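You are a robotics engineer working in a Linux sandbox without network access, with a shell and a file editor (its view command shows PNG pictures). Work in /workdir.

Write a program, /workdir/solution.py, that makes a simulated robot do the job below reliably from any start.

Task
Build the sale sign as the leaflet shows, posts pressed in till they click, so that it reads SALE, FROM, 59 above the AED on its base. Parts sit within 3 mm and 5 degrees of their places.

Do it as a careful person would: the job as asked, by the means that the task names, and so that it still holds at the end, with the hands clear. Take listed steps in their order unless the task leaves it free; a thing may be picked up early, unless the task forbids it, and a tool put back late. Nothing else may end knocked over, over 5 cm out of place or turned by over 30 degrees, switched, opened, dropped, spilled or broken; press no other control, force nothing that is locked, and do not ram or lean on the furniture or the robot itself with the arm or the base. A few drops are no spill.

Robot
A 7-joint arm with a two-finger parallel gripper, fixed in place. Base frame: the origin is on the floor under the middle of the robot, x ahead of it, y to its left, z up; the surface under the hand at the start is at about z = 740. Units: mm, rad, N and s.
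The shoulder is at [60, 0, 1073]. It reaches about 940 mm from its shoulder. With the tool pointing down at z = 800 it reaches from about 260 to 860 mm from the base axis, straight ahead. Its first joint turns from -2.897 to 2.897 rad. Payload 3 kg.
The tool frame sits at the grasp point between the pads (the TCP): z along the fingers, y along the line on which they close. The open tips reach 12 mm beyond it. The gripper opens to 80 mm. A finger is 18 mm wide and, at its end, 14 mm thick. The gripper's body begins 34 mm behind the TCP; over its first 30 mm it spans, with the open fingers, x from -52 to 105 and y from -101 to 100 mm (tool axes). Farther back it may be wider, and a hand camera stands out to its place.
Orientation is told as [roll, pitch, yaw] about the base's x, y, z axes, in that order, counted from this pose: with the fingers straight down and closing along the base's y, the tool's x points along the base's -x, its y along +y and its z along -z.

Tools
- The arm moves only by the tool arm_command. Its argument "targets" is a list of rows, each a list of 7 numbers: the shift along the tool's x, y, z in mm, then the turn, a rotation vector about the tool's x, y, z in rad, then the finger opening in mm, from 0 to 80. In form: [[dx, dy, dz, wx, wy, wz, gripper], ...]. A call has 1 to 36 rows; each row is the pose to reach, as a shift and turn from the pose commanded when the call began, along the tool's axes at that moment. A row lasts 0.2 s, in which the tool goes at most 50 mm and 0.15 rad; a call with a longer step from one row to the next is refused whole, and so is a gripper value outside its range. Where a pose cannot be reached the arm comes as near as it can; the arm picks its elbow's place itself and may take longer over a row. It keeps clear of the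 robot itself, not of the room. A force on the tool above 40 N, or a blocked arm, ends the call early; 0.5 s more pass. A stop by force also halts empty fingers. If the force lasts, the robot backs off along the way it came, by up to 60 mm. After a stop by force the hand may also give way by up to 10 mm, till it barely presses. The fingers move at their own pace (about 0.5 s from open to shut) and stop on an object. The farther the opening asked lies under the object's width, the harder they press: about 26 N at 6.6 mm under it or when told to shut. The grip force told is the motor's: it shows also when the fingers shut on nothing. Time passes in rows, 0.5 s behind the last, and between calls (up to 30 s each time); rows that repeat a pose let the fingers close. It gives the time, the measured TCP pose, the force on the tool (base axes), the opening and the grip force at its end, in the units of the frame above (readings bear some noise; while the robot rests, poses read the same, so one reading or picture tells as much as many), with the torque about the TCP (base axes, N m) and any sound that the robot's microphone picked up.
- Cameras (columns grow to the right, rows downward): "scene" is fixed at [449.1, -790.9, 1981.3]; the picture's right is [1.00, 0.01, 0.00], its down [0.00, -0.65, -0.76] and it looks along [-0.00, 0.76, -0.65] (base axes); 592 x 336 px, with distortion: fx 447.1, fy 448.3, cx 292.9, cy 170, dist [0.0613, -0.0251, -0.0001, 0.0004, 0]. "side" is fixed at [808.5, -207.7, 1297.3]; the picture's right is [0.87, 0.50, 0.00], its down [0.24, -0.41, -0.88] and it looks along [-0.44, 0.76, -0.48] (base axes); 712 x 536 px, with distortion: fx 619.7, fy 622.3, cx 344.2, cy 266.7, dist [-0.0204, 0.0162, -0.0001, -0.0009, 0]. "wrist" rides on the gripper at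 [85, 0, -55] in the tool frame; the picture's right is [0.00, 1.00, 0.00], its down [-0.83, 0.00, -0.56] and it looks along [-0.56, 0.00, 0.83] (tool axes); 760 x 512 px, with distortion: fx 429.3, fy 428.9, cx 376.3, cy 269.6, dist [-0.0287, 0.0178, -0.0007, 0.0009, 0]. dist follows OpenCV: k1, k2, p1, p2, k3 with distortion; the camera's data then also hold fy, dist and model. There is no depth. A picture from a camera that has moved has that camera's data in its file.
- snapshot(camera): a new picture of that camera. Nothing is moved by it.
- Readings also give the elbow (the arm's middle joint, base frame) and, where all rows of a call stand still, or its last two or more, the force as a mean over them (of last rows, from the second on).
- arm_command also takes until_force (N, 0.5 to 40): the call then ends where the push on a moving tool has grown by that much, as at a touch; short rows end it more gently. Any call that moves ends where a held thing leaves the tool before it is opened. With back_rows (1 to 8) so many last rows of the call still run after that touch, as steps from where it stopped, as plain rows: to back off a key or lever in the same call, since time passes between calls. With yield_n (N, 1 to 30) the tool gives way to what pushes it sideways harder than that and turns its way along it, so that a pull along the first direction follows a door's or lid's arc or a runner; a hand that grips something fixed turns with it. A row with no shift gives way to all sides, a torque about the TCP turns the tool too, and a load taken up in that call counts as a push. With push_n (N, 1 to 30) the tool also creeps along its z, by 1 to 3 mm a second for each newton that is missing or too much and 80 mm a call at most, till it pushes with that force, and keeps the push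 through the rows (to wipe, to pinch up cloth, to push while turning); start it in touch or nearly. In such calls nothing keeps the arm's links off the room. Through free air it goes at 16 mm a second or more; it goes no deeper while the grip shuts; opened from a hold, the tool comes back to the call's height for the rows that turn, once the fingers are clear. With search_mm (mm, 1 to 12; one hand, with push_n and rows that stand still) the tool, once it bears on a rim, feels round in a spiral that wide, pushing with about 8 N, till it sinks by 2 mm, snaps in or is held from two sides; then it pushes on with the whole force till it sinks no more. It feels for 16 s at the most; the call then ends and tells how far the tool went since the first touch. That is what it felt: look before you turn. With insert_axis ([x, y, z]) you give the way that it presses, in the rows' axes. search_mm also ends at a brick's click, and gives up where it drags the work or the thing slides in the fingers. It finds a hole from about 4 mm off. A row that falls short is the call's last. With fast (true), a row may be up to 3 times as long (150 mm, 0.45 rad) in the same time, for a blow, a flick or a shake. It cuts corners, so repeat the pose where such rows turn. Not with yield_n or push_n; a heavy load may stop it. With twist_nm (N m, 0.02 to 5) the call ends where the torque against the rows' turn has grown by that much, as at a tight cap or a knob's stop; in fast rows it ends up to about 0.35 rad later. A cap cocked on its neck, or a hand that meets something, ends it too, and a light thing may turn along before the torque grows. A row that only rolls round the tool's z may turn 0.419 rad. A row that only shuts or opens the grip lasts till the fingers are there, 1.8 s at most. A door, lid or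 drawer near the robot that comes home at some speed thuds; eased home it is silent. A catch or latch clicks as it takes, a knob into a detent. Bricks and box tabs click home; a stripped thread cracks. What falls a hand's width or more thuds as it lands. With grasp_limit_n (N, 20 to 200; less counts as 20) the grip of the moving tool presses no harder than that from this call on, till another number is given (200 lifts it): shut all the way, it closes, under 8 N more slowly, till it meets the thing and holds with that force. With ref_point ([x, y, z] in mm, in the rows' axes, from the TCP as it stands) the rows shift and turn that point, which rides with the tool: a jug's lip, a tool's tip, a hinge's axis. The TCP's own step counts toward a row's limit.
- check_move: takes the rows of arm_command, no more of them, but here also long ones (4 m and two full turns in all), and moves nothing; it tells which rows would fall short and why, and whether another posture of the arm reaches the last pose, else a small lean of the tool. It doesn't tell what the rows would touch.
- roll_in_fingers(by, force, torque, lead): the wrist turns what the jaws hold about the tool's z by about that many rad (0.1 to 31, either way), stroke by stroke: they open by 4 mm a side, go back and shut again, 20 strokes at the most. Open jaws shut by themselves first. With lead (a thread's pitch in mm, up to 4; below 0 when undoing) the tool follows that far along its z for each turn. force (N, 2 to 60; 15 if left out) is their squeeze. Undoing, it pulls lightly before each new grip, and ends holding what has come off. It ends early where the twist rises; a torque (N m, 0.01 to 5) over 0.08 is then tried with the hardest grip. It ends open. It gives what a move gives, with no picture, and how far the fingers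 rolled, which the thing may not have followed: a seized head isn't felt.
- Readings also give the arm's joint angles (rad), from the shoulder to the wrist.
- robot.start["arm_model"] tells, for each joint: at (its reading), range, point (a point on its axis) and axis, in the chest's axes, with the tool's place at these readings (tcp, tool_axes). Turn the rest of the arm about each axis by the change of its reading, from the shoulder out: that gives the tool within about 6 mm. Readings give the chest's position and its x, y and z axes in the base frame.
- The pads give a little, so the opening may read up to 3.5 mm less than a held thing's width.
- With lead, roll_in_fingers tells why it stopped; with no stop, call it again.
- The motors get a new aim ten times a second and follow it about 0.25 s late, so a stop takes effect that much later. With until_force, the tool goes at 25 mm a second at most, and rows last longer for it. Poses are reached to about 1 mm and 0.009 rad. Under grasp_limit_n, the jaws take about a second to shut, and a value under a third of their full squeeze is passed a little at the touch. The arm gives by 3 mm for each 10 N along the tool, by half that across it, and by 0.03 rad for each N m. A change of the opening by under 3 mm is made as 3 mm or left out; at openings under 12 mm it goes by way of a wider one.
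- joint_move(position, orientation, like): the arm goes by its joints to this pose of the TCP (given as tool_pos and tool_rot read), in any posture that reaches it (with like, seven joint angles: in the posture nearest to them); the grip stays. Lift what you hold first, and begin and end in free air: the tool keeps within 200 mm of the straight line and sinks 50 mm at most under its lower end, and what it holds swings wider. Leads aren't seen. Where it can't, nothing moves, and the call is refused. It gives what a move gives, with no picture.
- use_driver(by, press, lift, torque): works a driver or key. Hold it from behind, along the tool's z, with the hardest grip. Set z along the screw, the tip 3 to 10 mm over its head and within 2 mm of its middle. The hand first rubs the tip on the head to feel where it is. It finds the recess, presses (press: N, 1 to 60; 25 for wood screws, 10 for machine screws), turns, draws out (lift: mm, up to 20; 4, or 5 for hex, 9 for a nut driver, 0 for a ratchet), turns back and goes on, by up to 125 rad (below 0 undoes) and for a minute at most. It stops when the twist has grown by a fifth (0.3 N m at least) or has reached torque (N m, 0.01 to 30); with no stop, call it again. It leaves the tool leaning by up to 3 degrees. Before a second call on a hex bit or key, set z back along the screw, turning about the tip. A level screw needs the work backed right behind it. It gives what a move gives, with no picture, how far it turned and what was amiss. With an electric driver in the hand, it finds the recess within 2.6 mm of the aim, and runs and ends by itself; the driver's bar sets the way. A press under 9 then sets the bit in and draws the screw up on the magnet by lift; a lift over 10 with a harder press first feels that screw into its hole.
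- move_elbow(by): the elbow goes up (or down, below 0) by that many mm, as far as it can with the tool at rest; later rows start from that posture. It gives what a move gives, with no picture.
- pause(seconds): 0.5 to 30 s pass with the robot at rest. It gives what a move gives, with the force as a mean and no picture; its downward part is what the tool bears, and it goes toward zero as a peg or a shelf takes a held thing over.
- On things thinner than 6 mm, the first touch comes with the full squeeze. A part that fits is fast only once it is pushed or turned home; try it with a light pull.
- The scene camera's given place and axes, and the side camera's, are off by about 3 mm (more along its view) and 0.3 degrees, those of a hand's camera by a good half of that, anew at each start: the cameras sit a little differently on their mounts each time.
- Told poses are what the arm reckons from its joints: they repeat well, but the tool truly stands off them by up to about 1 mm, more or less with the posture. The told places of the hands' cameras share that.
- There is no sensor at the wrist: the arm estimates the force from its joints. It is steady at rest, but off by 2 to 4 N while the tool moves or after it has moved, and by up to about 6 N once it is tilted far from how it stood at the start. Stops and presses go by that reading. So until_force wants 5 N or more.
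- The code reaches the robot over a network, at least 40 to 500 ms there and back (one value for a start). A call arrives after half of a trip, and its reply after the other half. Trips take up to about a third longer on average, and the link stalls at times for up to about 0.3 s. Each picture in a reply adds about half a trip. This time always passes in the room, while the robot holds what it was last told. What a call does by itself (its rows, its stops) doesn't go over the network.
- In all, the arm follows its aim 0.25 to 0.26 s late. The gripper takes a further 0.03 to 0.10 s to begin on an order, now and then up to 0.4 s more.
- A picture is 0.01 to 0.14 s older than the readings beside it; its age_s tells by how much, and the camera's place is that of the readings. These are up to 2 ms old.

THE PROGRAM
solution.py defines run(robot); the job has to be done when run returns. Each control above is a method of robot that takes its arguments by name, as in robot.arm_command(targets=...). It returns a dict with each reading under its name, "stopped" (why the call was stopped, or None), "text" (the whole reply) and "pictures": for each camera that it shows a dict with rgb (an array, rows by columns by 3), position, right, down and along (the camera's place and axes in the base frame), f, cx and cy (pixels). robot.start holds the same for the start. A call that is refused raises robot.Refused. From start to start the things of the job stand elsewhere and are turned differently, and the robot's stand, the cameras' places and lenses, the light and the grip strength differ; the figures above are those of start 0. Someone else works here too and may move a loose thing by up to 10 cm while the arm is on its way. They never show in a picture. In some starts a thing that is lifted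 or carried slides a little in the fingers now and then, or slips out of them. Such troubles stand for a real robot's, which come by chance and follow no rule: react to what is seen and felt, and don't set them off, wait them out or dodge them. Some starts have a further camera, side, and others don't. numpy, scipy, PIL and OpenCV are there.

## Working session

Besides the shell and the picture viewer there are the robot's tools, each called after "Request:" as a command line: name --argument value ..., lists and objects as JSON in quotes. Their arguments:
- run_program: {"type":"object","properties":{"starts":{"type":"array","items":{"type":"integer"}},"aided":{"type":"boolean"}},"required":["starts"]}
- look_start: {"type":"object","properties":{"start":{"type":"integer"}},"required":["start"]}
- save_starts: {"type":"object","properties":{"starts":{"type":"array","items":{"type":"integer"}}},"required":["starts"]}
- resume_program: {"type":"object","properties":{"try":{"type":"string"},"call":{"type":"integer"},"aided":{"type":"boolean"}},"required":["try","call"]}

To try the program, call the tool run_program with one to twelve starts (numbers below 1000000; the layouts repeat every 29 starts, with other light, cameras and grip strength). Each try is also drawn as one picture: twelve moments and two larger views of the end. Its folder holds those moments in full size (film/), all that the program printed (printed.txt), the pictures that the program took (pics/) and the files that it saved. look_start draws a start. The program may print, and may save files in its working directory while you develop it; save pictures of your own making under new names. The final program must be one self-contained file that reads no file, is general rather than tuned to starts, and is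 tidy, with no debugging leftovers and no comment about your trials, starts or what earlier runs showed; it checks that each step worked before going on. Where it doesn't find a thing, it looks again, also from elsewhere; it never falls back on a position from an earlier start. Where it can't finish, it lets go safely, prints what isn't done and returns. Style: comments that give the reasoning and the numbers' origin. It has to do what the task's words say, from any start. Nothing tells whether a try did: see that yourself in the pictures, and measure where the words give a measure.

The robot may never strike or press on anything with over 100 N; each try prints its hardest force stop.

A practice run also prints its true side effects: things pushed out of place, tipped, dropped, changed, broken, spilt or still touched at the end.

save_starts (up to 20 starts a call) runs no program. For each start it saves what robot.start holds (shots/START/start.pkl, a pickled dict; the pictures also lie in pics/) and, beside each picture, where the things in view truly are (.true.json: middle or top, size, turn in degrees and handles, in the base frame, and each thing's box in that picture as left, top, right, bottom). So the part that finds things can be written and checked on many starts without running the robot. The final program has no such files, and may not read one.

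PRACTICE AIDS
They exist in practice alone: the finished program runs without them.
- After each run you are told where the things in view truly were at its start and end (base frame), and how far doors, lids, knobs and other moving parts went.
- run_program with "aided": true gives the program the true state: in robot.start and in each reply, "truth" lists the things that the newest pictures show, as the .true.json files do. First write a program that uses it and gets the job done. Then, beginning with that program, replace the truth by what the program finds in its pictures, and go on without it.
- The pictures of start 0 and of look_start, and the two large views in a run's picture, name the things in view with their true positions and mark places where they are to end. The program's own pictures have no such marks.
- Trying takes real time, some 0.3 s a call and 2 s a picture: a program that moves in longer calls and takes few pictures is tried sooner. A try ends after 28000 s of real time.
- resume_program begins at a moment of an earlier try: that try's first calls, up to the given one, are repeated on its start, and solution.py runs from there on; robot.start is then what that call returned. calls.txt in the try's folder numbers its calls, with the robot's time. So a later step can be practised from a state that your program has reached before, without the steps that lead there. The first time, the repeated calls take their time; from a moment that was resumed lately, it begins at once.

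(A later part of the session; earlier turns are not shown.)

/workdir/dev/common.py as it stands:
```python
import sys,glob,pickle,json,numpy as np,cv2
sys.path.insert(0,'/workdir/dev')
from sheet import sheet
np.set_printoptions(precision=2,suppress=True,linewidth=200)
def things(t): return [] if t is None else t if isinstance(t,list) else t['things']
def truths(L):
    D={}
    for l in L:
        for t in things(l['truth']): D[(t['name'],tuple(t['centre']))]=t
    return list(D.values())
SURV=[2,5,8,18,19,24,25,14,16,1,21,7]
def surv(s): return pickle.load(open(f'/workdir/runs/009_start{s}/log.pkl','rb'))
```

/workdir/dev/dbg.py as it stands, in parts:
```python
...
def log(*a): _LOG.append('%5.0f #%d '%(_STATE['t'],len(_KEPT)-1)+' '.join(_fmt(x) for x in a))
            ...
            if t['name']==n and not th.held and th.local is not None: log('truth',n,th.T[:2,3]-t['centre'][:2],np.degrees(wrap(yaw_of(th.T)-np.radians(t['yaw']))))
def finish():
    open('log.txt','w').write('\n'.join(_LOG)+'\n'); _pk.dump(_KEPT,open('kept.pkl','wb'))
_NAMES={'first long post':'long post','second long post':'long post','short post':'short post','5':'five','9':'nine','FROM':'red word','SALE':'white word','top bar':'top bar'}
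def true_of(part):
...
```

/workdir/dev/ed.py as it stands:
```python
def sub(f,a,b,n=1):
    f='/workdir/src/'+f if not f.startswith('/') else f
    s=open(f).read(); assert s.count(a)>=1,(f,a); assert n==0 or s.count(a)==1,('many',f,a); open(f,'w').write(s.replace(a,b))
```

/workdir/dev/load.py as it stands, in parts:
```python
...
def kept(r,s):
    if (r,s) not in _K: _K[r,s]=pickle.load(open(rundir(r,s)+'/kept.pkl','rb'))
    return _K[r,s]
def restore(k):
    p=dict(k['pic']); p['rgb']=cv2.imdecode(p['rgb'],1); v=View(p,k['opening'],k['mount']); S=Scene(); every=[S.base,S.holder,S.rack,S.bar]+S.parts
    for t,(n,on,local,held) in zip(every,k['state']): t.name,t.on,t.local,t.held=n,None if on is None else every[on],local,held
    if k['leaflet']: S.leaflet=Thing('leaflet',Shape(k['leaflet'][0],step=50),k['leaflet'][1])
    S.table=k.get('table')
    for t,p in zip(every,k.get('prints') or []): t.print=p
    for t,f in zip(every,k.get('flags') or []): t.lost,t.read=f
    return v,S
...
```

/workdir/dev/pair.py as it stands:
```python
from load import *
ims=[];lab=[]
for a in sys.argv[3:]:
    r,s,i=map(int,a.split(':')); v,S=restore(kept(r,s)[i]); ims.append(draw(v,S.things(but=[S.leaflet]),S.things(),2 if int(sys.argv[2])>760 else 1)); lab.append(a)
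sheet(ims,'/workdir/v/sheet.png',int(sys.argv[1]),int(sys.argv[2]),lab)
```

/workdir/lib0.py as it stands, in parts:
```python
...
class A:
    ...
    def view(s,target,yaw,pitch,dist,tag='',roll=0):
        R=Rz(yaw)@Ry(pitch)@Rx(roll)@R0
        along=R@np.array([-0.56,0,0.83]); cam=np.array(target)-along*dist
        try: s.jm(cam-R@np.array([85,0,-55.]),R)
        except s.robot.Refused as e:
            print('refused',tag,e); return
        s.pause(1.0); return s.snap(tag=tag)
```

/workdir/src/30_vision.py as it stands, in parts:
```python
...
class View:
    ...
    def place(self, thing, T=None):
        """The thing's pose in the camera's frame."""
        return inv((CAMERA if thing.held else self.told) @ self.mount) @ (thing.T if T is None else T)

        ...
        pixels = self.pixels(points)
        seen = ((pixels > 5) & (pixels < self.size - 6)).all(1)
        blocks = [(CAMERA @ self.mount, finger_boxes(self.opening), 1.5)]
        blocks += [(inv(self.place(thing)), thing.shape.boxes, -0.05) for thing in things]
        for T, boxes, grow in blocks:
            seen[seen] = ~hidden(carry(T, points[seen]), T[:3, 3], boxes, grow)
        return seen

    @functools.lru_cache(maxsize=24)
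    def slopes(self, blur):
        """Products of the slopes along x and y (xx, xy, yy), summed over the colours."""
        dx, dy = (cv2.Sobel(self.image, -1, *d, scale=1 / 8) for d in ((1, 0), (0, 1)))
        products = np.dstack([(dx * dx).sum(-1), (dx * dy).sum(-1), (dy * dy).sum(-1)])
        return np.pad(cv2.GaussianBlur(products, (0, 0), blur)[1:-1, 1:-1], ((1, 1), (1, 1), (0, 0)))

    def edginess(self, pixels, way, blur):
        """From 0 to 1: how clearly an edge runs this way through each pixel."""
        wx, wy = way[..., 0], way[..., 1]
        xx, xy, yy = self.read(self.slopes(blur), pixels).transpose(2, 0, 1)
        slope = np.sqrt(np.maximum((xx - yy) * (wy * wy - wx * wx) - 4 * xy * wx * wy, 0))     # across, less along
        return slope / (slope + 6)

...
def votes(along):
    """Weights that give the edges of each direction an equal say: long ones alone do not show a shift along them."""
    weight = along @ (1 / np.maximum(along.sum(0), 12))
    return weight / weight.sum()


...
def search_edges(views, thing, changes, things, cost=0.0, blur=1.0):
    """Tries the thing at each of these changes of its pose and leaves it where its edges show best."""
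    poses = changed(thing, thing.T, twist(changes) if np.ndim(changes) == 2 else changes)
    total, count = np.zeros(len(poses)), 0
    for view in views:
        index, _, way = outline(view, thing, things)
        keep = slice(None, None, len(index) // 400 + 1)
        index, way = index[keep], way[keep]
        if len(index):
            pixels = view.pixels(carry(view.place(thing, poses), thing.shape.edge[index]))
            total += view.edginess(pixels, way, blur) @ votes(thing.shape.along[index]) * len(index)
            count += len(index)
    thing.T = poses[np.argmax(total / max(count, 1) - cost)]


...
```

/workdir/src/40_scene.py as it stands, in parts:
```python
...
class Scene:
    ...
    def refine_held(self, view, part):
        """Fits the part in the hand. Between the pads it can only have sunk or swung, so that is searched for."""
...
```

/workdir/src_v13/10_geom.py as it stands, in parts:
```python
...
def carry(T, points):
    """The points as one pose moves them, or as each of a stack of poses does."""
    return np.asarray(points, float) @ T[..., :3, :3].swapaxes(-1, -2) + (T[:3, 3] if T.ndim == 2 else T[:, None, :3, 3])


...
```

Request:
run_program --starts '[6,7,8,9,10,11,12,13,14,15,16,17]' --aided true

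```text
start 6: the program ran to its end; ended at 385 s after 217 calls; force stops 0; side effects: none; picture: runs/021_start6/film.png
truly, at the start (base frame, mm): sign base middle [369.0, 413.0, 757.0], turned -108.0 degrees; number nine card middle [111.0, 781.0, 798.0], turned -16.0 degrees; number five card middle [274.0, 735.0, 798.0], turned -16.0 degrees; red word strip middle [168.0, 635.0, 768.0], turned -16.0 degrees; white word strip middle [185.0, 692.0, 773.0], turned -16.0 degrees; black top bar middle [523.0, 216.0, 748.0], turned 64.0 degrees; long post middle [641.0, 492.0, 862.0], turned -32.0 degrees; short post middle [590.0, 524.0, 809.0], turned -32.0 degrees; long post middle [691.0, 461.0, 862.0], turned -32.0 degrees
truly, at the end (base frame, mm): sign base middle [369.0, 413.0, 757.0], turned -108.0 degrees; number nine card middle [357.0, 374.0, 824.0], turned -108.0 degrees; number five card middle [382.0, 452.0, 824.0], turned -108.0 degrees; red word strip middle [369.0, 413.0, 894.0], turned -108.0 degrees; white word strip middle [369.0, 413.0, 939.0], turned -108.0 degrees; black top bar middle [369.0, 413.0, 974.0], turned 73.0 degrees; long post middle [394.0, 491.0, 868.0], turned 72.0 degrees; short post middle [369.0, 413.0, 814.0], turned 72.0 degrees; long post middle [345.0, 335.0, 868.0], turned -108.0 degrees; number three card middle [193.0, 758.0, 798.0], turned -16.0 degrees; card rack middle [176.0, 697.0, 751.0], turned -16.0 degrees
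The sign is built.

start 7: the program ran to its end; ended at 453 s after 214 calls; force stops 0; side effects: none; picture: runs/021_start7/film.png
truly, at the start (base frame, mm): sign base middle [436.0, 387.0, 757.0], turned -127.0 degrees; number nine card middle [276.0, 711.0, 798.0], turned -20.0 degrees; number five card middle [436.0, 653.0, 798.0], turned -20.0 degrees; red word strip middle [322.0, 561.0, 768.0], turned -20.0 degrees; white word strip middle [343.0, 618.0, 773.0], turned -20.0 degrees; black top bar middle [676.0, 261.0, 748.0], turned -49.0 degrees; long post middle [749.0, 346.0, 862.0], turned -21.0 degrees; short post middle [693.0, 367.0, 809.0], turned -21.0 degrees; long post middle [805.0, 324.0, 862.0], turned -21.0 degrees; number three card middle [356.0, 682.0, 798.0], turned -20.0 degrees; card rack middle [334.0, 624.0, 751.0], turned -20.0 degrees
truly, at the end (base frame, mm): sign base middle [436.0, 387.0, 757.0], turned -127.0 degrees; number nine card middle [411.0, 355.0, 824.0], turned -128.0 degrees; number five card middle [461.0, 420.0, 824.0], turned -127.0 degrees; red word strip middle [436.0, 387.0, 894.0], turned -128.0 degrees; white word strip middle [435.0, 387.0, 939.0], turned -127.0 degrees; black top bar middle [436.0, 388.0, 974.0], turned -127.0 degrees; long post middle [485.0, 452.0, 868.0], turned -127.0 degrees; short post middle [436.0, 387.0, 814.0], turned 53.0 degrees; long post middle [386.0, 323.0, 868.0], turned -127.0 degrees; number three card middle [356.0, 681.0, 798.0], turned -20.0 degrees; card rack middle [334.0, 623.0, 751.0], turned -20.0 degrees
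The short post has shifted in the fingers, so it is set down and taken anew.
The sign is built.

start 8: the program ran to its end; ended at 417 s after 208 calls; force stops 0; side effects: none; picture: runs/021_start8/film.png
truly, at the start (base frame, mm): sign base middle [435.0, 482.0, 757.0], turned 108.0 degrees; number nine card middle [160.0, 843.0, 798.0], turned -34.0 degrees; number five card middle [301.0, 748.0, 798.0], turned -34.0 degrees; red word strip middle [169.0, 686.0, 768.0], turned -34.0 degrees; white word strip middle [202.0, 736.0, 773.0], turned -34.0 degrees; black top bar middle [569.0, 591.0, 748.0], turned -52.0 degrees; long post middle [663.0, 370.0, 862.0], turned -49.0 degrees; short post middle [624.0, 416.0, 809.0], turned -49.0 degrees; long post middle [702.0, 324.0, 862.0], turned -49.0 degrees; post holder middle [663.0, 370.0, 754.0], turned -49.0 degrees
truly, at the end (base frame, mm): sign base middle [435.0, 482.0, 757.0], turned 108.0 degrees; number nine card middle [423.0, 520.0, 824.0], turned 109.0 degrees; number five card middle [448.0, 444.0, 824.0], turned 109.0 degrees; red word strip middle [435.0, 483.0, 894.0], turned 109.0 degrees; white word strip middle [305.0, 630.0, 758.0], turned -41.0 degrees; black top bar middle [569.0, 591.0, 748.0], turned -52.0 degrees; long post middle [461.0, 405.0, 868.0], turned 109.0 degrees; short post middle [435.0, 482.0, 814.0], turned -72.0 degrees; long post middle [409.0, 560.0, 868.0], turned 109.0 degrees; number three card middle [218.0, 741.0, 798.0], turned -34.0 degrees; card rack middle [183.0, 689.0, 751.0], turned -34.0 degrees
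Trying again: the SALE slipped out of the fingers.
Cannot go on: the SALE cannot be brought within reach.
Not in place: SALE, top bar.

start 9: the program ran to its end; ended at 499 s after 286 calls; force stops 0; side effects: none; picture: runs/021_start9/film.png
truly, at the start (base frame, mm): sign base middle [416.0, 340.0, 757.0], turned -54.0 degrees; number nine card middle [313.0, 830.0, 798.0], turned -38.0 degrees; number five card middle [447.0, 726.0, 798.0], turned -38.0 degrees; red word strip middle [312.0, 673.0, 768.0], turned -38.0 degrees; white word strip middle [348.0, 720.0, 773.0], turned -38.0 degrees; black top bar middle [530.0, 486.0, 748.0], turned -66.0 degrees; long post middle [663.0, 291.0, 862.0], turned -35.0 degrees; short post middle [614.0, 326.0, 809.0], turned -35.0 degrees; long post middle [711.0, 256.0, 862.0], turned -35.0 degrees; post holder middle [663.0, 291.0, 754.0], turned -35.0 degrees; sale sign leaflet middle [721.0, 567.0, 873.0], turned -43.0 degrees; card rack middle [342.0, 728.0, 751.0], turned -38.0 degrees; number three card middle [380.0, 778.0, 798.0], turned -38.0 degrees
truly, at the end (base frame, mm): sign base middle [416.0, 340.0, 757.0], turned -54.0 degrees; number nine card middle [440.0, 307.0, 824.0], turned -54.0 degrees; number five card middle [392.0, 373.0, 824.0], turned -55.0 degrees; red word strip middle [416.0, 341.0, 894.0], turned -54.0 degrees; white word strip middle [416.0, 340.0, 939.0], turned -54.0 degrees; black top bar middle [416.0, 340.0, 974.0], turned 126.0 degrees; long post middle [369.0, 406.0, 868.0], turned 126.0 degrees; short post middle [416.0, 340.0, 814.0], turned 126.0 degrees; long post middle [464.0, 274.0, 868.0], turned -54.0 degrees
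Trying again: the short post slipped out of the fingers.
The sign is built.

start 10: the program did not end by itself; ended at 86 s after 46 calls; force stops 0; side effects: sign post l is still touched; picture: runs/021_start10/film.png
truly, at the start (base frame, mm): sign base middle [393.0, 443.0, 757.0], turned -145.0 degrees; number nine card middle [279.0, 773.0, 798.0], turned -61.0 degrees; number five card middle [362.0, 625.0, 798.0], turned -61.0 degrees; red word strip middle [216.0, 629.0, 768.0], turned -61.0 degrees; white word strip middle [269.0, 659.0, 773.0], turned -61.0 degrees; black top bar middle [524.0, 278.0, 748.0], turned 118.0 degrees; long post middle [662.0, 402.0, 862.0], turned -40.0 degrees; short post middle [616.0, 441.0, 809.0], turned -40.0 degrees; long post middle [708.0, 364.0, 862.0], turned -40.0 degrees
truly, at the end (base frame, mm): sign base middle [393.0, 443.0, 757.0], turned -145.0 degrees; number nine card middle [279.0, 773.0, 798.0], turned -61.0 degrees; number five card middle [362.0, 625.0, 798.0], turned -61.0 degrees; red word strip middle [216.0, 629.0, 768.0], turned -61.0 degrees; white word strip middle [269.0, 659.0, 773.0], turned -61.0 degrees; black top bar middle [524.0, 278.0, 748.0], turned 118.0 degrees; long post middle [459.0, 489.0, 900.0], turned -146.0 degrees; short post middle [616.0, 441.0, 809.0], turned -40.0 degrees; long post middle [708.0, 364.0, 862.0], turned -40.0 degrees; number three card middle [321.0, 699.0, 798.0], turned -61.0 degrees; post holder middle [662.0, 402.0, 754.0], turned -40.0 degrees; card rack middle [266.0, 668.0, 751.0], turned -61.0 degrees; sale sign leaflet middle [780.0, 557.0, 873.0], turned -36.0 degrees

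start 11: the program ran to its end; ended at 367 s after 213 calls; force stops 0; side effects: none; picture: runs/021_start11/film.png
truly, at the start (base frame, mm): sign base middle [506.0, 512.0, 757.0], turned 75.0 degrees; number nine card middle [220.0, 736.0, 798.0], turned -46.0 degrees; number five card middle [338.0, 613.0, 798.0], turned -46.0 degrees; red word strip middle [196.0, 581.0, 768.0], turned -46.0 degrees; white word strip middle [239.0, 622.0, 773.0], turned -46.0 degrees; black top bar middle [544.0, 209.0, 748.0], turned 126.0 degrees; long post middle [640.0, 309.0, 862.0], turned -33.0 degrees; short post middle [590.0, 342.0, 809.0], turned -33.0 degrees; long post middle [691.0, 276.0, 862.0], turned -33.0 degrees; card rack middle [234.0, 631.0, 751.0], turned -46.0 degrees; number three card middle [279.0, 675.0, 798.0], turned -46.0 degrees
truly, at the end (base frame, mm): sign base middle [506.0, 512.0, 757.0], turned 75.0 degrees; number nine card middle [516.0, 551.0, 824.0], turned 75.0 degrees; number five card middle [495.0, 472.0, 824.0], turned 75.0 degrees; red word strip middle [506.0, 511.0, 894.0], turned 75.0 degrees; white word strip middle [506.0, 512.0, 939.0], turned 75.0 degrees; black top bar middle [506.0, 512.0, 974.0], turned -105.0 degrees; long post middle [485.0, 433.0, 868.0], turned 76.0 degrees; short post middle [506.0, 512.0, 814.0], turned -105.0 degrees; long post middle [526.0, 591.0, 868.0], turned 76.0 degrees; sale sign leaflet middle [812.0, 606.0, 873.0], turned -46.0 degrees; post holder middle [640.0, 309.0, 754.0], turned -33.0 degrees
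Not in place: 5, 9.

start 12: the program ran to its end; ended at 313 s after 196 calls; force stops 0; side effects: none; picture: runs/021_start12/film.png
truly, at the start (base frame, mm): sign base middle [426.0, 486.0, 757.0], turned 26.0 degrees; number nine card middle [293.0, 792.0, 798.0], turned -63.0 degrees; number five card middle [370.0, 640.0, 798.0], turned -63.0 degrees; red word strip middle [224.0, 650.0, 768.0], turned -63.0 degrees; white word strip middle [278.0, 677.0, 773.0], turned -63.0 degrees; black top bar middle [571.0, 123.0, 748.0], turned -68.0 degrees; long post middle [624.0, 378.0, 862.0], turned -12.0 degrees; short post middle [565.0, 390.0, 809.0], turned -12.0 degrees; long post middle [683.0, 366.0, 862.0], turned -12.0 degrees
truly, at the end (base frame, mm): sign base middle [426.0, 486.0, 757.0], turned 26.0 degrees; number nine card middle [462.0, 504.0, 824.0], turned 27.0 degrees; number five card middle [389.0, 468.0, 824.0], turned 26.0 degrees; red word strip middle [426.0, 486.0, 894.0], turned 27.0 degrees; white word strip middle [426.0, 486.0, 939.0], turned 27.0 degrees; black top bar middle [425.0, 485.0, 974.0], turned -154.0 degrees; long post middle [353.0, 450.0, 868.0], turned 26.0 degrees; short post middle [426.0, 486.0, 814.0], turned -154.0 degrees; long post middle [499.0, 522.0, 868.0], turned -154.0 degrees; post holder middle [624.0, 378.0, 754.0], turned -12.0 degrees; sale sign leaflet middle [736.0, 572.0, 873.0], turned -50.0 degrees
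The sign is built.

start 13: the program did not end by itself; ended at 130 s after 80 calls; force stops 0; side effects: sign post r is still touched; picture: runs/021_start13/film.png
truly, at the start (base frame, mm): sign base middle [449.0, 393.0, 757.0], turned -55.0 degrees; number nine card middle [386.0, 804.0, 798.0], turned -68.0 degrees; number five card middle [449.0, 646.0, 798.0], turned -68.0 degrees; red word strip middle [305.0, 670.0, 768.0], turned -68.0 degrees; white word strip middle [361.0, 692.0, 773.0], turned -68.0 degrees; black top bar middle [732.0, 519.0, 748.0], turned 119.0 degrees; long post middle [646.0, 428.0, 862.0], turned -63.0 degrees; short post middle [619.0, 481.0, 809.0], turned -63.0 degrees; long post middle [673.0, 374.0, 862.0], turned -63.0 degrees; number three card middle [417.0, 725.0, 798.0], turned -68.0 degrees; card rack middle [359.0, 702.0, 751.0], turned -68.0 degrees; post holder middle [646.0, 428.0, 754.0], turned -63.0 degrees
truly, at the end (base frame, mm): sign base middle [449.0, 393.0, 757.0], turned -55.0 degrees; number nine card middle [386.0, 804.0, 798.0], turned -68.0 degrees; number five card middle [449.0, 646.0, 798.0], turned -68.0 degrees; red word strip middle [305.0, 670.0, 768.0], turned -68.0 degrees; white word strip middle [361.0, 692.0, 773.0], turned -68.0 degrees; black top bar middle [732.0, 519.0, 748.0], turned 119.0 degrees; long post middle [496.0, 326.0, 868.0], turned -55.0 degrees; short post middle [449.0, 393.0, 814.0], turned -55.0 degrees; long post middle [674.0, 374.0, 897.0], turned -63.0 degrees; post holder middle [646.0, 428.0, 754.0], turned -63.0 degrees; sale sign leaflet middle [768.0, 727.0, 873.0], turned -40.0 degrees

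start 14: the program ran to its end; ended at 532 s after 248 calls; force stops 0; side effects: none; picture: runs/021_start14/film.png
truly, at the start (base frame, mm): sign base middle [400.0, 472.0, 757.0], turned -127.0 degrees; number nine card middle [285.0, 775.0, 798.0], turned -58.0 degrees; number five card middle [375.0, 630.0, 798.0], turned -58.0 degrees; red word strip middle [229.0, 628.0, 768.0], turned -58.0 degrees; white word strip middle [280.0, 660.0, 773.0], turned -58.0 degrees; black top bar middle [590.0, 597.0, 748.0], turned 119.0 degrees; long post middle [689.0, 302.0, 862.0], turned -24.0 degrees; short post middle [634.0, 326.0, 809.0], turned -24.0 degrees; long post middle [744.0, 277.0, 862.0], turned -24.0 degrees; post holder middle [689.0, 302.0, 754.0], turned -24.0 degrees
truly, at the end (base frame, mm): sign base middle [400.0, 472.0, 757.0], turned -127.0 degrees; number nine card middle [375.0, 439.0, 824.0], turned -127.0 degrees; number five card middle [424.0, 504.0, 824.0], turned -127.0 degrees; red word strip middle [400.0, 472.0, 894.0], turned -127.0 degrees; white word strip middle [400.0, 471.0, 939.0], turned -126.0 degrees; black top bar middle [400.0, 472.0, 974.0], turned -127.0 degrees; long post middle [351.0, 406.0, 868.0], turned -127.0 degrees; short post middle [400.0, 472.0, 814.0], turned -127.0 degrees; long post middle [448.0, 537.0, 868.0], turned -126.0 degrees; number three card middle [330.0, 702.0, 798.0], turned -58.0 degrees; card rack middle [277.0, 669.0, 751.0], turned -58.0 degrees
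Trying again: the short post slipped out of the fingers.
The sign is built.

start 15: the program did not end by itself; ended at 95 s after 45 calls; force stops 0; side effects: sign post l is still touched; picture: runs/021_start15/film.png
truly, at the start (base frame, mm): sign base middle [529.0, 409.0, 757.0], turned -99.0 degrees; number nine card middle [235.0, 632.0, 798.0], turned -28.0 degrees; number five card middle [384.0, 551.0, 798.0], turned -28.0 degrees; red word strip middle [259.0, 476.0, 768.0], turned -28.0 degrees; white word strip middle [287.0, 529.0, 773.0], turned -28.0 degrees; black top bar middle [549.0, 176.0, 748.0], turned 18.0 degrees; long post middle [752.0, 300.0, 862.0], turned -26.0 degrees; short post middle [698.0, 326.0, 809.0], turned -26.0 degrees; long post middle [806.0, 274.0, 862.0], turned -26.0 degrees
truly, at the end (base frame, mm): sign base middle [529.0, 409.0, 757.0], turned -99.0 degrees; number nine card middle [235.0, 632.0, 798.0], turned -28.0 degrees; number five card middle [384.0, 551.0, 798.0], turned -28.0 degrees; red word strip middle [259.0, 476.0, 768.0], turned -28.0 degrees; white word strip middle [287.0, 529.0, 773.0], turned -28.0 degrees; black top bar middle [549.0, 176.0, 748.0], turned 18.0 degrees; long post middle [751.0, 299.0, 897.0], turned -26.0 degrees; short post middle [698.0, 326.0, 809.0], turned -26.0 degrees; long post middle [806.0, 274.0, 862.0], turned -26.0 degrees; post holder middle [752.0, 300.0, 754.0], turned -26.0 degrees; sale sign leaflet middle [736.0, 607.0, 873.0], turned -53.0 degrees

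start 16: the program ran to its end; ended at 453 s after 240 calls; force stops 0; side effects: none; picture: runs/021_start16/film.png
truly, at the start (base frame, mm): sign base middle [422.0, 580.0, 757.0], turned 45.0 degrees; number nine card middle [121.0, 864.0, 798.0], turned -60.0 degrees; number five card middle [205.0, 716.0, 798.0], turned -60.0 degrees; red word strip middle [59.0, 719.0, 768.0], turned -60.0 degrees; white word strip middle [111.0, 749.0, 773.0], turned -60.0 degrees; black top bar middle [489.0, 383.0, 748.0], turned 20.0 degrees; long post middle [633.0, 518.0, 862.0], turned -25.0 degrees; short post middle [579.0, 544.0, 809.0], turned -25.0 degrees; long post middle [687.0, 493.0, 862.0], turned -25.0 degrees; number three card middle [163.0, 790.0, 798.0], turned -60.0 degrees; card rack middle [108.0, 759.0, 751.0], turned -60.0 degrees
truly, at the end (base frame, mm): sign base middle [422.0, 580.0, 757.0], turned 45.0 degrees; number nine card middle [451.0, 608.0, 824.0], turned 44.0 degrees; number five card middle [394.0, 552.0, 824.0], turned 45.0 degrees; red word strip middle [423.0, 580.0, 894.0], turned 45.0 degrees; white word strip middle [423.0, 580.0, 939.0], turned 45.0 degrees; black top bar middle [422.0, 579.0, 974.0], turned 45.0 degrees; long post middle [364.0, 523.0, 868.0], turned -135.0 degrees; short post middle [422.0, 580.0, 814.0], turned -135.0 degrees; long post middle [481.0, 637.0, 868.0], turned 45.0 degrees; post holder middle [633.0, 518.0, 754.0], turned -25.0 degrees; sale sign leaflet middle [717.0, 733.0, 873.0], turned -36.0 degrees
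The sign is built.

start 17: the program did not end by itself; ended at 88 s after 50 calls; force stops 0; side effects: sign post l is still touched; picture: runs/021_start17/film.png
truly, at the start (base frame, mm): sign base middle [453.0, 475.0, 757.0], turned 85.0 degrees; number nine card middle [271.0, 791.0, 798.0], turned -37.0 degrees; number five card middle [406.0, 687.0, 798.0], turned -37.0 degrees; red word strip middle [271.0, 634.0, 768.0], turned -37.0 degrees; white word strip middle [307.0, 681.0, 773.0], turned -37.0 degrees; black top bar middle [409.0, 208.0, 748.0], turned 83.0 degrees; long post middle [731.0, 409.0, 862.0], turned -23.0 degrees; short post middle [676.0, 433.0, 809.0], turned -23.0 degrees; long post middle [786.0, 385.0, 862.0], turned -23.0 degrees
truly, at the end (base frame, mm): sign base middle [453.0, 475.0, 757.0], turned 85.0 degrees; number nine card middle [271.0, 791.0, 798.0], turned -37.0 degrees; number five card middle [406.0, 687.0, 798.0], turned -37.0 degrees; red word strip middle [271.0, 634.0, 768.0], turned -37.0 degrees; white word strip middle [307.0, 681.0, 773.0], turned -37.0 degrees; black top bar middle [409.0, 208.0, 748.0], turned 83.0 degrees; long post middle [444.0, 394.0, 900.0], turned -95.0 degrees; short post middle [676.0, 433.0, 809.0], turned -23.0 degrees; long post middle [786.0, 385.0, 862.0], turned -23.0 degrees; post holder middle [731.0, 409.0, 754.0], turned -23.0 degrees; card rack middle [301.0, 689.0, 751.0], turned -37.0 degrees; number three card middle [339.0, 739.0, 798.0], turned -37.0 degrees; sale sign leaflet middle [734.0, 684.0, 873.0], turned -47.0 degrees
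```

```bash
cd /workdir/runs; for s in 10 13 15 17; do echo "--- $s"; tail -8 021_start$s/printed.txt; ls 021_start$s; tail -3 021_start$s/log.txt; done; echo; grep -v " way " 021_start8/log.txt | sed -n '/== SALE/,$p' | cut -c1-170; grep seated 021_start*/log.txt 020*/log.txt| awk '{print $1,$3,$5,$6,$7,$8,$9,$10}' | awk '$4<0.6 || $(NF-1)>3.5 || $NF<0.7'
```

```text
--- 10
calls.txt
film
film.png
pics
printed.txt
solution.py
--- 13
calls.txt
film
film.png
pics
printed.txt
solution.py
--- 15
calls.txt
film
film.png
pics
printed.txt
solution.py
--- 17
calls.txt
film
film.png
pics
printed.txt
solution.py

  344 #45 == SALE
  344 #45 plan base 2.00 [57.0 -0.00 43.0] [0.00 0.00 -1.00] [0.00 0.00 174.0] [0.00 0.00 -1.00]
  349 #46 check card rack 0.82 [0.73 0.02 0.00 0.00 0.00 1.15]
  349 #46 check SALE 0.82 [-0.69 -0.97 -0.03 -16.9 0.01 0.88]
  356 #47 grasp off [-1.23 0.91 -0.48 -1.08 0.68 -2.48] 2.90
  358 #48 held (1.00 1.00) [0.19 0.13 1.20]
  358 #48 load 1.00 [0.32 0.08 -0.00 0.43 -0.52 0.08] 0.34
  362 #48   !! (heard: thud stopped: the held thing left the tool; the commanded pose is now the measured one)
  365 #48 TROUBLE the SALE slipped out of the fingers
  365 #48 search SALE [220.0 687.3 916.1]
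  382 #51   cand 0.31 630 0.32 -30.00 -0.85 [211.0 682.7 890.5] [-0.02 0.01 1.00]
  382 #51   cand 0.00 0 0.00 2.17 -0.01 [455.1 462.9 914.0] [0.17 0.02 0.98]
  382 #51   cand 0.40 338 0.98 29.66 -1.22 [213.4 666.7 736.4] [-0.01 0.00 1.00]
  382 #51   cand 0.79 595 0.35 1.18 0.62 [306.7 630.3 756.7] [0.09 -0.92 0.39]
  382 #51   cand 0.34 605 0.37 -30.00 -0.84 [182.1 619.5 916.8] [0.39 -0.89 -0.25]
  382 #51 found 3 0.62 [306.7 630.3 756.7] (([305.0 630.0 758.0] 112))
  402 #54   cand 0.96 594 0.23 0.64 0.83 [306.2 630.5 757.0] [0.09 -0.92 0.38]
  402 #54   cand 0.35 507 0.38 0.51 0.27 [248.3 670.9 762.5] [0.10 0.99 -0.06]
  402 #54   cand 0.36 450 0.56 0.50 0.24 [237.0 678.7 765.7] [0.11 0.99 0.04]
  402 #54   cand 0.41 36 1.05 4.35 -0.08 [202.9 631.6 738.1] [0.01 -0.99 -0.13]
  402 #54   cand 0.43 430 0.67 -0.19 0.26 [246.4 691.6 753.4] [-0.00 -0.97 -0.26]
  402 #54 found 3 0.83 [306.2 630.5 757.0] (([305.0 630.0 758.0] 112))
  402 #54 orient (0.52 0.00 0.94 0.00)
  402 #54 lies None True [-0.09 -0.92 -0.38] [306.2 630.5 757.0]
  402 #54 GIVEUP the SALE cannot be brought within reach
021_start11/log.txt: #63 first long post 0.56 197 0.28
021_start11/log.txt: #63 second long post 0.54 197 0.62
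021_start11/log.txt: #63 5 0.44 44 6.68 0.85 
021_start11/log.txt: #63 9 0.23 26 3.03 0.87 
021_start12/log.txt: #57 first long post 0.75 201 0.70
021_start12/log.txt: #57 second long post 0.58 199 0.70
021_start14/log.txt: #43 5 0.43 42 3.81 0.92 
021_start14/log.txt: #56 FROM 0.47 140 1.72 0.87 
021_start14/log.txt: #69 first long post 0.61 199 0.36
021_start14/log.txt: #69 second long post 0.63 199 0.35
021_start14/log.txt: #69 5 0.44 42 0.72 0.93 
021_start14/log.txt: #69 9 0.44 42 0.32 0.94 
021_start16/log.txt: #37 5 0.54 44 4.67 0.95 
021_start16/log.txt: #45 9 0.50 42 3.99 0.95 
021_start16/log.txt: #51 FROM 0.50 140 2.04 0.91 
021_start16/log.txt: #68 first long post 0.72 191 0.72
021_start16/log.txt: #68 second long post 0.79 201 0.60
021_start16/log.txt: #68 9 0.43 24 2.04 0.95 
021_start6/log.txt: #36 5 0.43 42 3.94 0.93 
021_start6/log.txt: #42 9 0.43 42 4.35 0.92 
021_start6/log.txt: #62 first long post 0.53 200 1.11
021_start6/log.txt: #62 second long post 0.59 199 0.17
021_start6/log.txt: #62 5 0.43 43 0.77 0.91 
021_start6/log.txt: #62 9 0.37 34 1.01 0.91 
021_start7/log.txt: #35 5 0.50 42 3.81 0.96 
021_start7/log.txt: #41 9 0.58 43 2.86 0.94 
021_start7/log.txt: #61 first long post 0.66 201 0.33
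021_start7/log.txt: #61 second long post 0.61 199 0.21
021_start7/log.txt: #61 5 0.45 43 0.97 0.97 
021_start8/log.txt: #39 9 1.00 45 3.93 0.83 
021_start9/log.txt: #49 5 0.59 42 2.89 0.92 
021_start9/log.txt: #61 FROM 0.59 132 2.69 0.88 
021_start9/log.txt: #79 first long post 0.49 200 0.66
021_start9/log.txt: #79 second long post 0.47 199 0.19
020_start0/log.txt: #33 5 0.48 42 3.26 0.95 
020_start0/log.txt: #60 first long post 0.65 201 0.34
020_start0/log.txt: #60 second long post 0.78 201 0.27
020_start1/log.txt: #37 5 0.50 43 3.83 0.97 
020_start1/log.txt: #49 FROM 0.44 140 1.98 0.88 
020_start1/log.txt: #62 first long post 0.78 201 0.74
020_start1/log.txt: #62 second long post 0.59 191 1.77
020_start2/log.txt: #36 5 0.45 42 3.43 0.90 
020_start2/log.txt: #45 9 0.45 42 4.02 0.95 
020_start2/log.txt: #66 first long post 0.51 199 0.53
020_start2/log.txt: #66 second long post 0.68 191 1.03
020_start3/log.txt: #36 5 0.70 47 3.60 0.96 
020_start3/log.txt: #68 first long post 0.73 199 0.40
020_start3/log.txt: #68 second long post 0.58 200 0.35
020_start3/log.txt: #68 9 0.51 42 0.15 0.96 
020_start4/log.txt: #42 9 1.00 54 4.01 0.85 
020_start4/log.txt: #61 first long post 0.73 195 1.22
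020_start4/log.txt: #61 second long post 0.72 193 0.33
020_start5/log.txt: #63 first long post 0.62 199 0.63
020_start5/log.txt: #63 second long post 0.43 199 1.28
020_start5/log.txt: #63 5 0.47 42 0.24 0.93 
020_start5/log.txt: #63 9 0.55 42 0.28 0.95 tail: cannot open '021_start10/log.txt' for reading: No such file or directory
tail: cannot open '021_start13/log.txt' for reading: No such file or directory
tail: cannot open '021_start15/log.txt' for reading: No such file or directory
tail: cannot open '021_start17/log.txt' for reading: No such file or directory
```

```bash
cd /workdir; free -m; cat /sys/fs/cgroup/memory.max /sys/fs/cgroup/memory.peak /sys/fs/cgroup/memory.events 2>/dev/null; dmesg 2>/dev/null | tail -3; for s in 10 13 15 17; do tail -2 runs/021_start$s/calls.txt; done; cd dev; cat > t_mem.py <<'EOF'
from load import *
import resource,tracemalloc
v,S=restore(kept(21,6)[13]); part=[p for p in S.parts if p.held][0]
tracemalloc.start(); t=time.time(); print(part.name,S.refine_held(v,part),time.time()-t,tracemalloc.get_traced_memory()[1]/1e6)
EOF
python t_mem.py
```

```text
               total        used        free      shared  buff/cache   available
Mem:            3984         343        3140          13         727        3640
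Swap:              0           0           0
45 85.7 s arm_command
46 85.8 s snapshot
79 129.4 s arm_command
80 129.5 s snapshot
44 93.9 s arm_command
45 94.4 s snapshot
49 87.3 s arm_command
50 87.4 s snapshot
first long post 0.7310928289036219 0.5372107028961182 344.812302
```

```bash
cd /workdir/dev; python - <<'EOF'
from ed import sub
sub('30_vision.py','''            pixels = view.pixels(carry(view.place(thing, poses), thing.shape.edge[index]))
            total += view.edginess(pixels, way, blur) @ votes(thing.shape.along[index]) * len(index)
            count += len(index)
''','''            weight = votes(thing.shape.along[index]) * len(index)
            for i in range(0, len(poses), 500):       # in batches, to spare memory
                pixels = view.pixels(carry(view.place(thing, poses[i:i + 500]), thing.shape.edge[index]))
                total[i:i + 500] += view.edginess(pixels, way, blur) @ weight
            count += len(index)
''')
sub('30_vision.py','lru_cache(maxsize=24)','lru_cache(maxsize=18)')
sub('/workdir/dev/dbg.py',"def finish():\n","def finish():\n    import resource; log('rss',resource.getrusage(resource.RUSAGE_SELF).ru_maxrss//1000)\n")
EOF
python t_mem.py; python pair.py 2 760 21:8:52 21:8:54 21:11:63 21:16:37
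```

```text
first long post 0.7310928289036219 0.24872183799743652 28.577823
```

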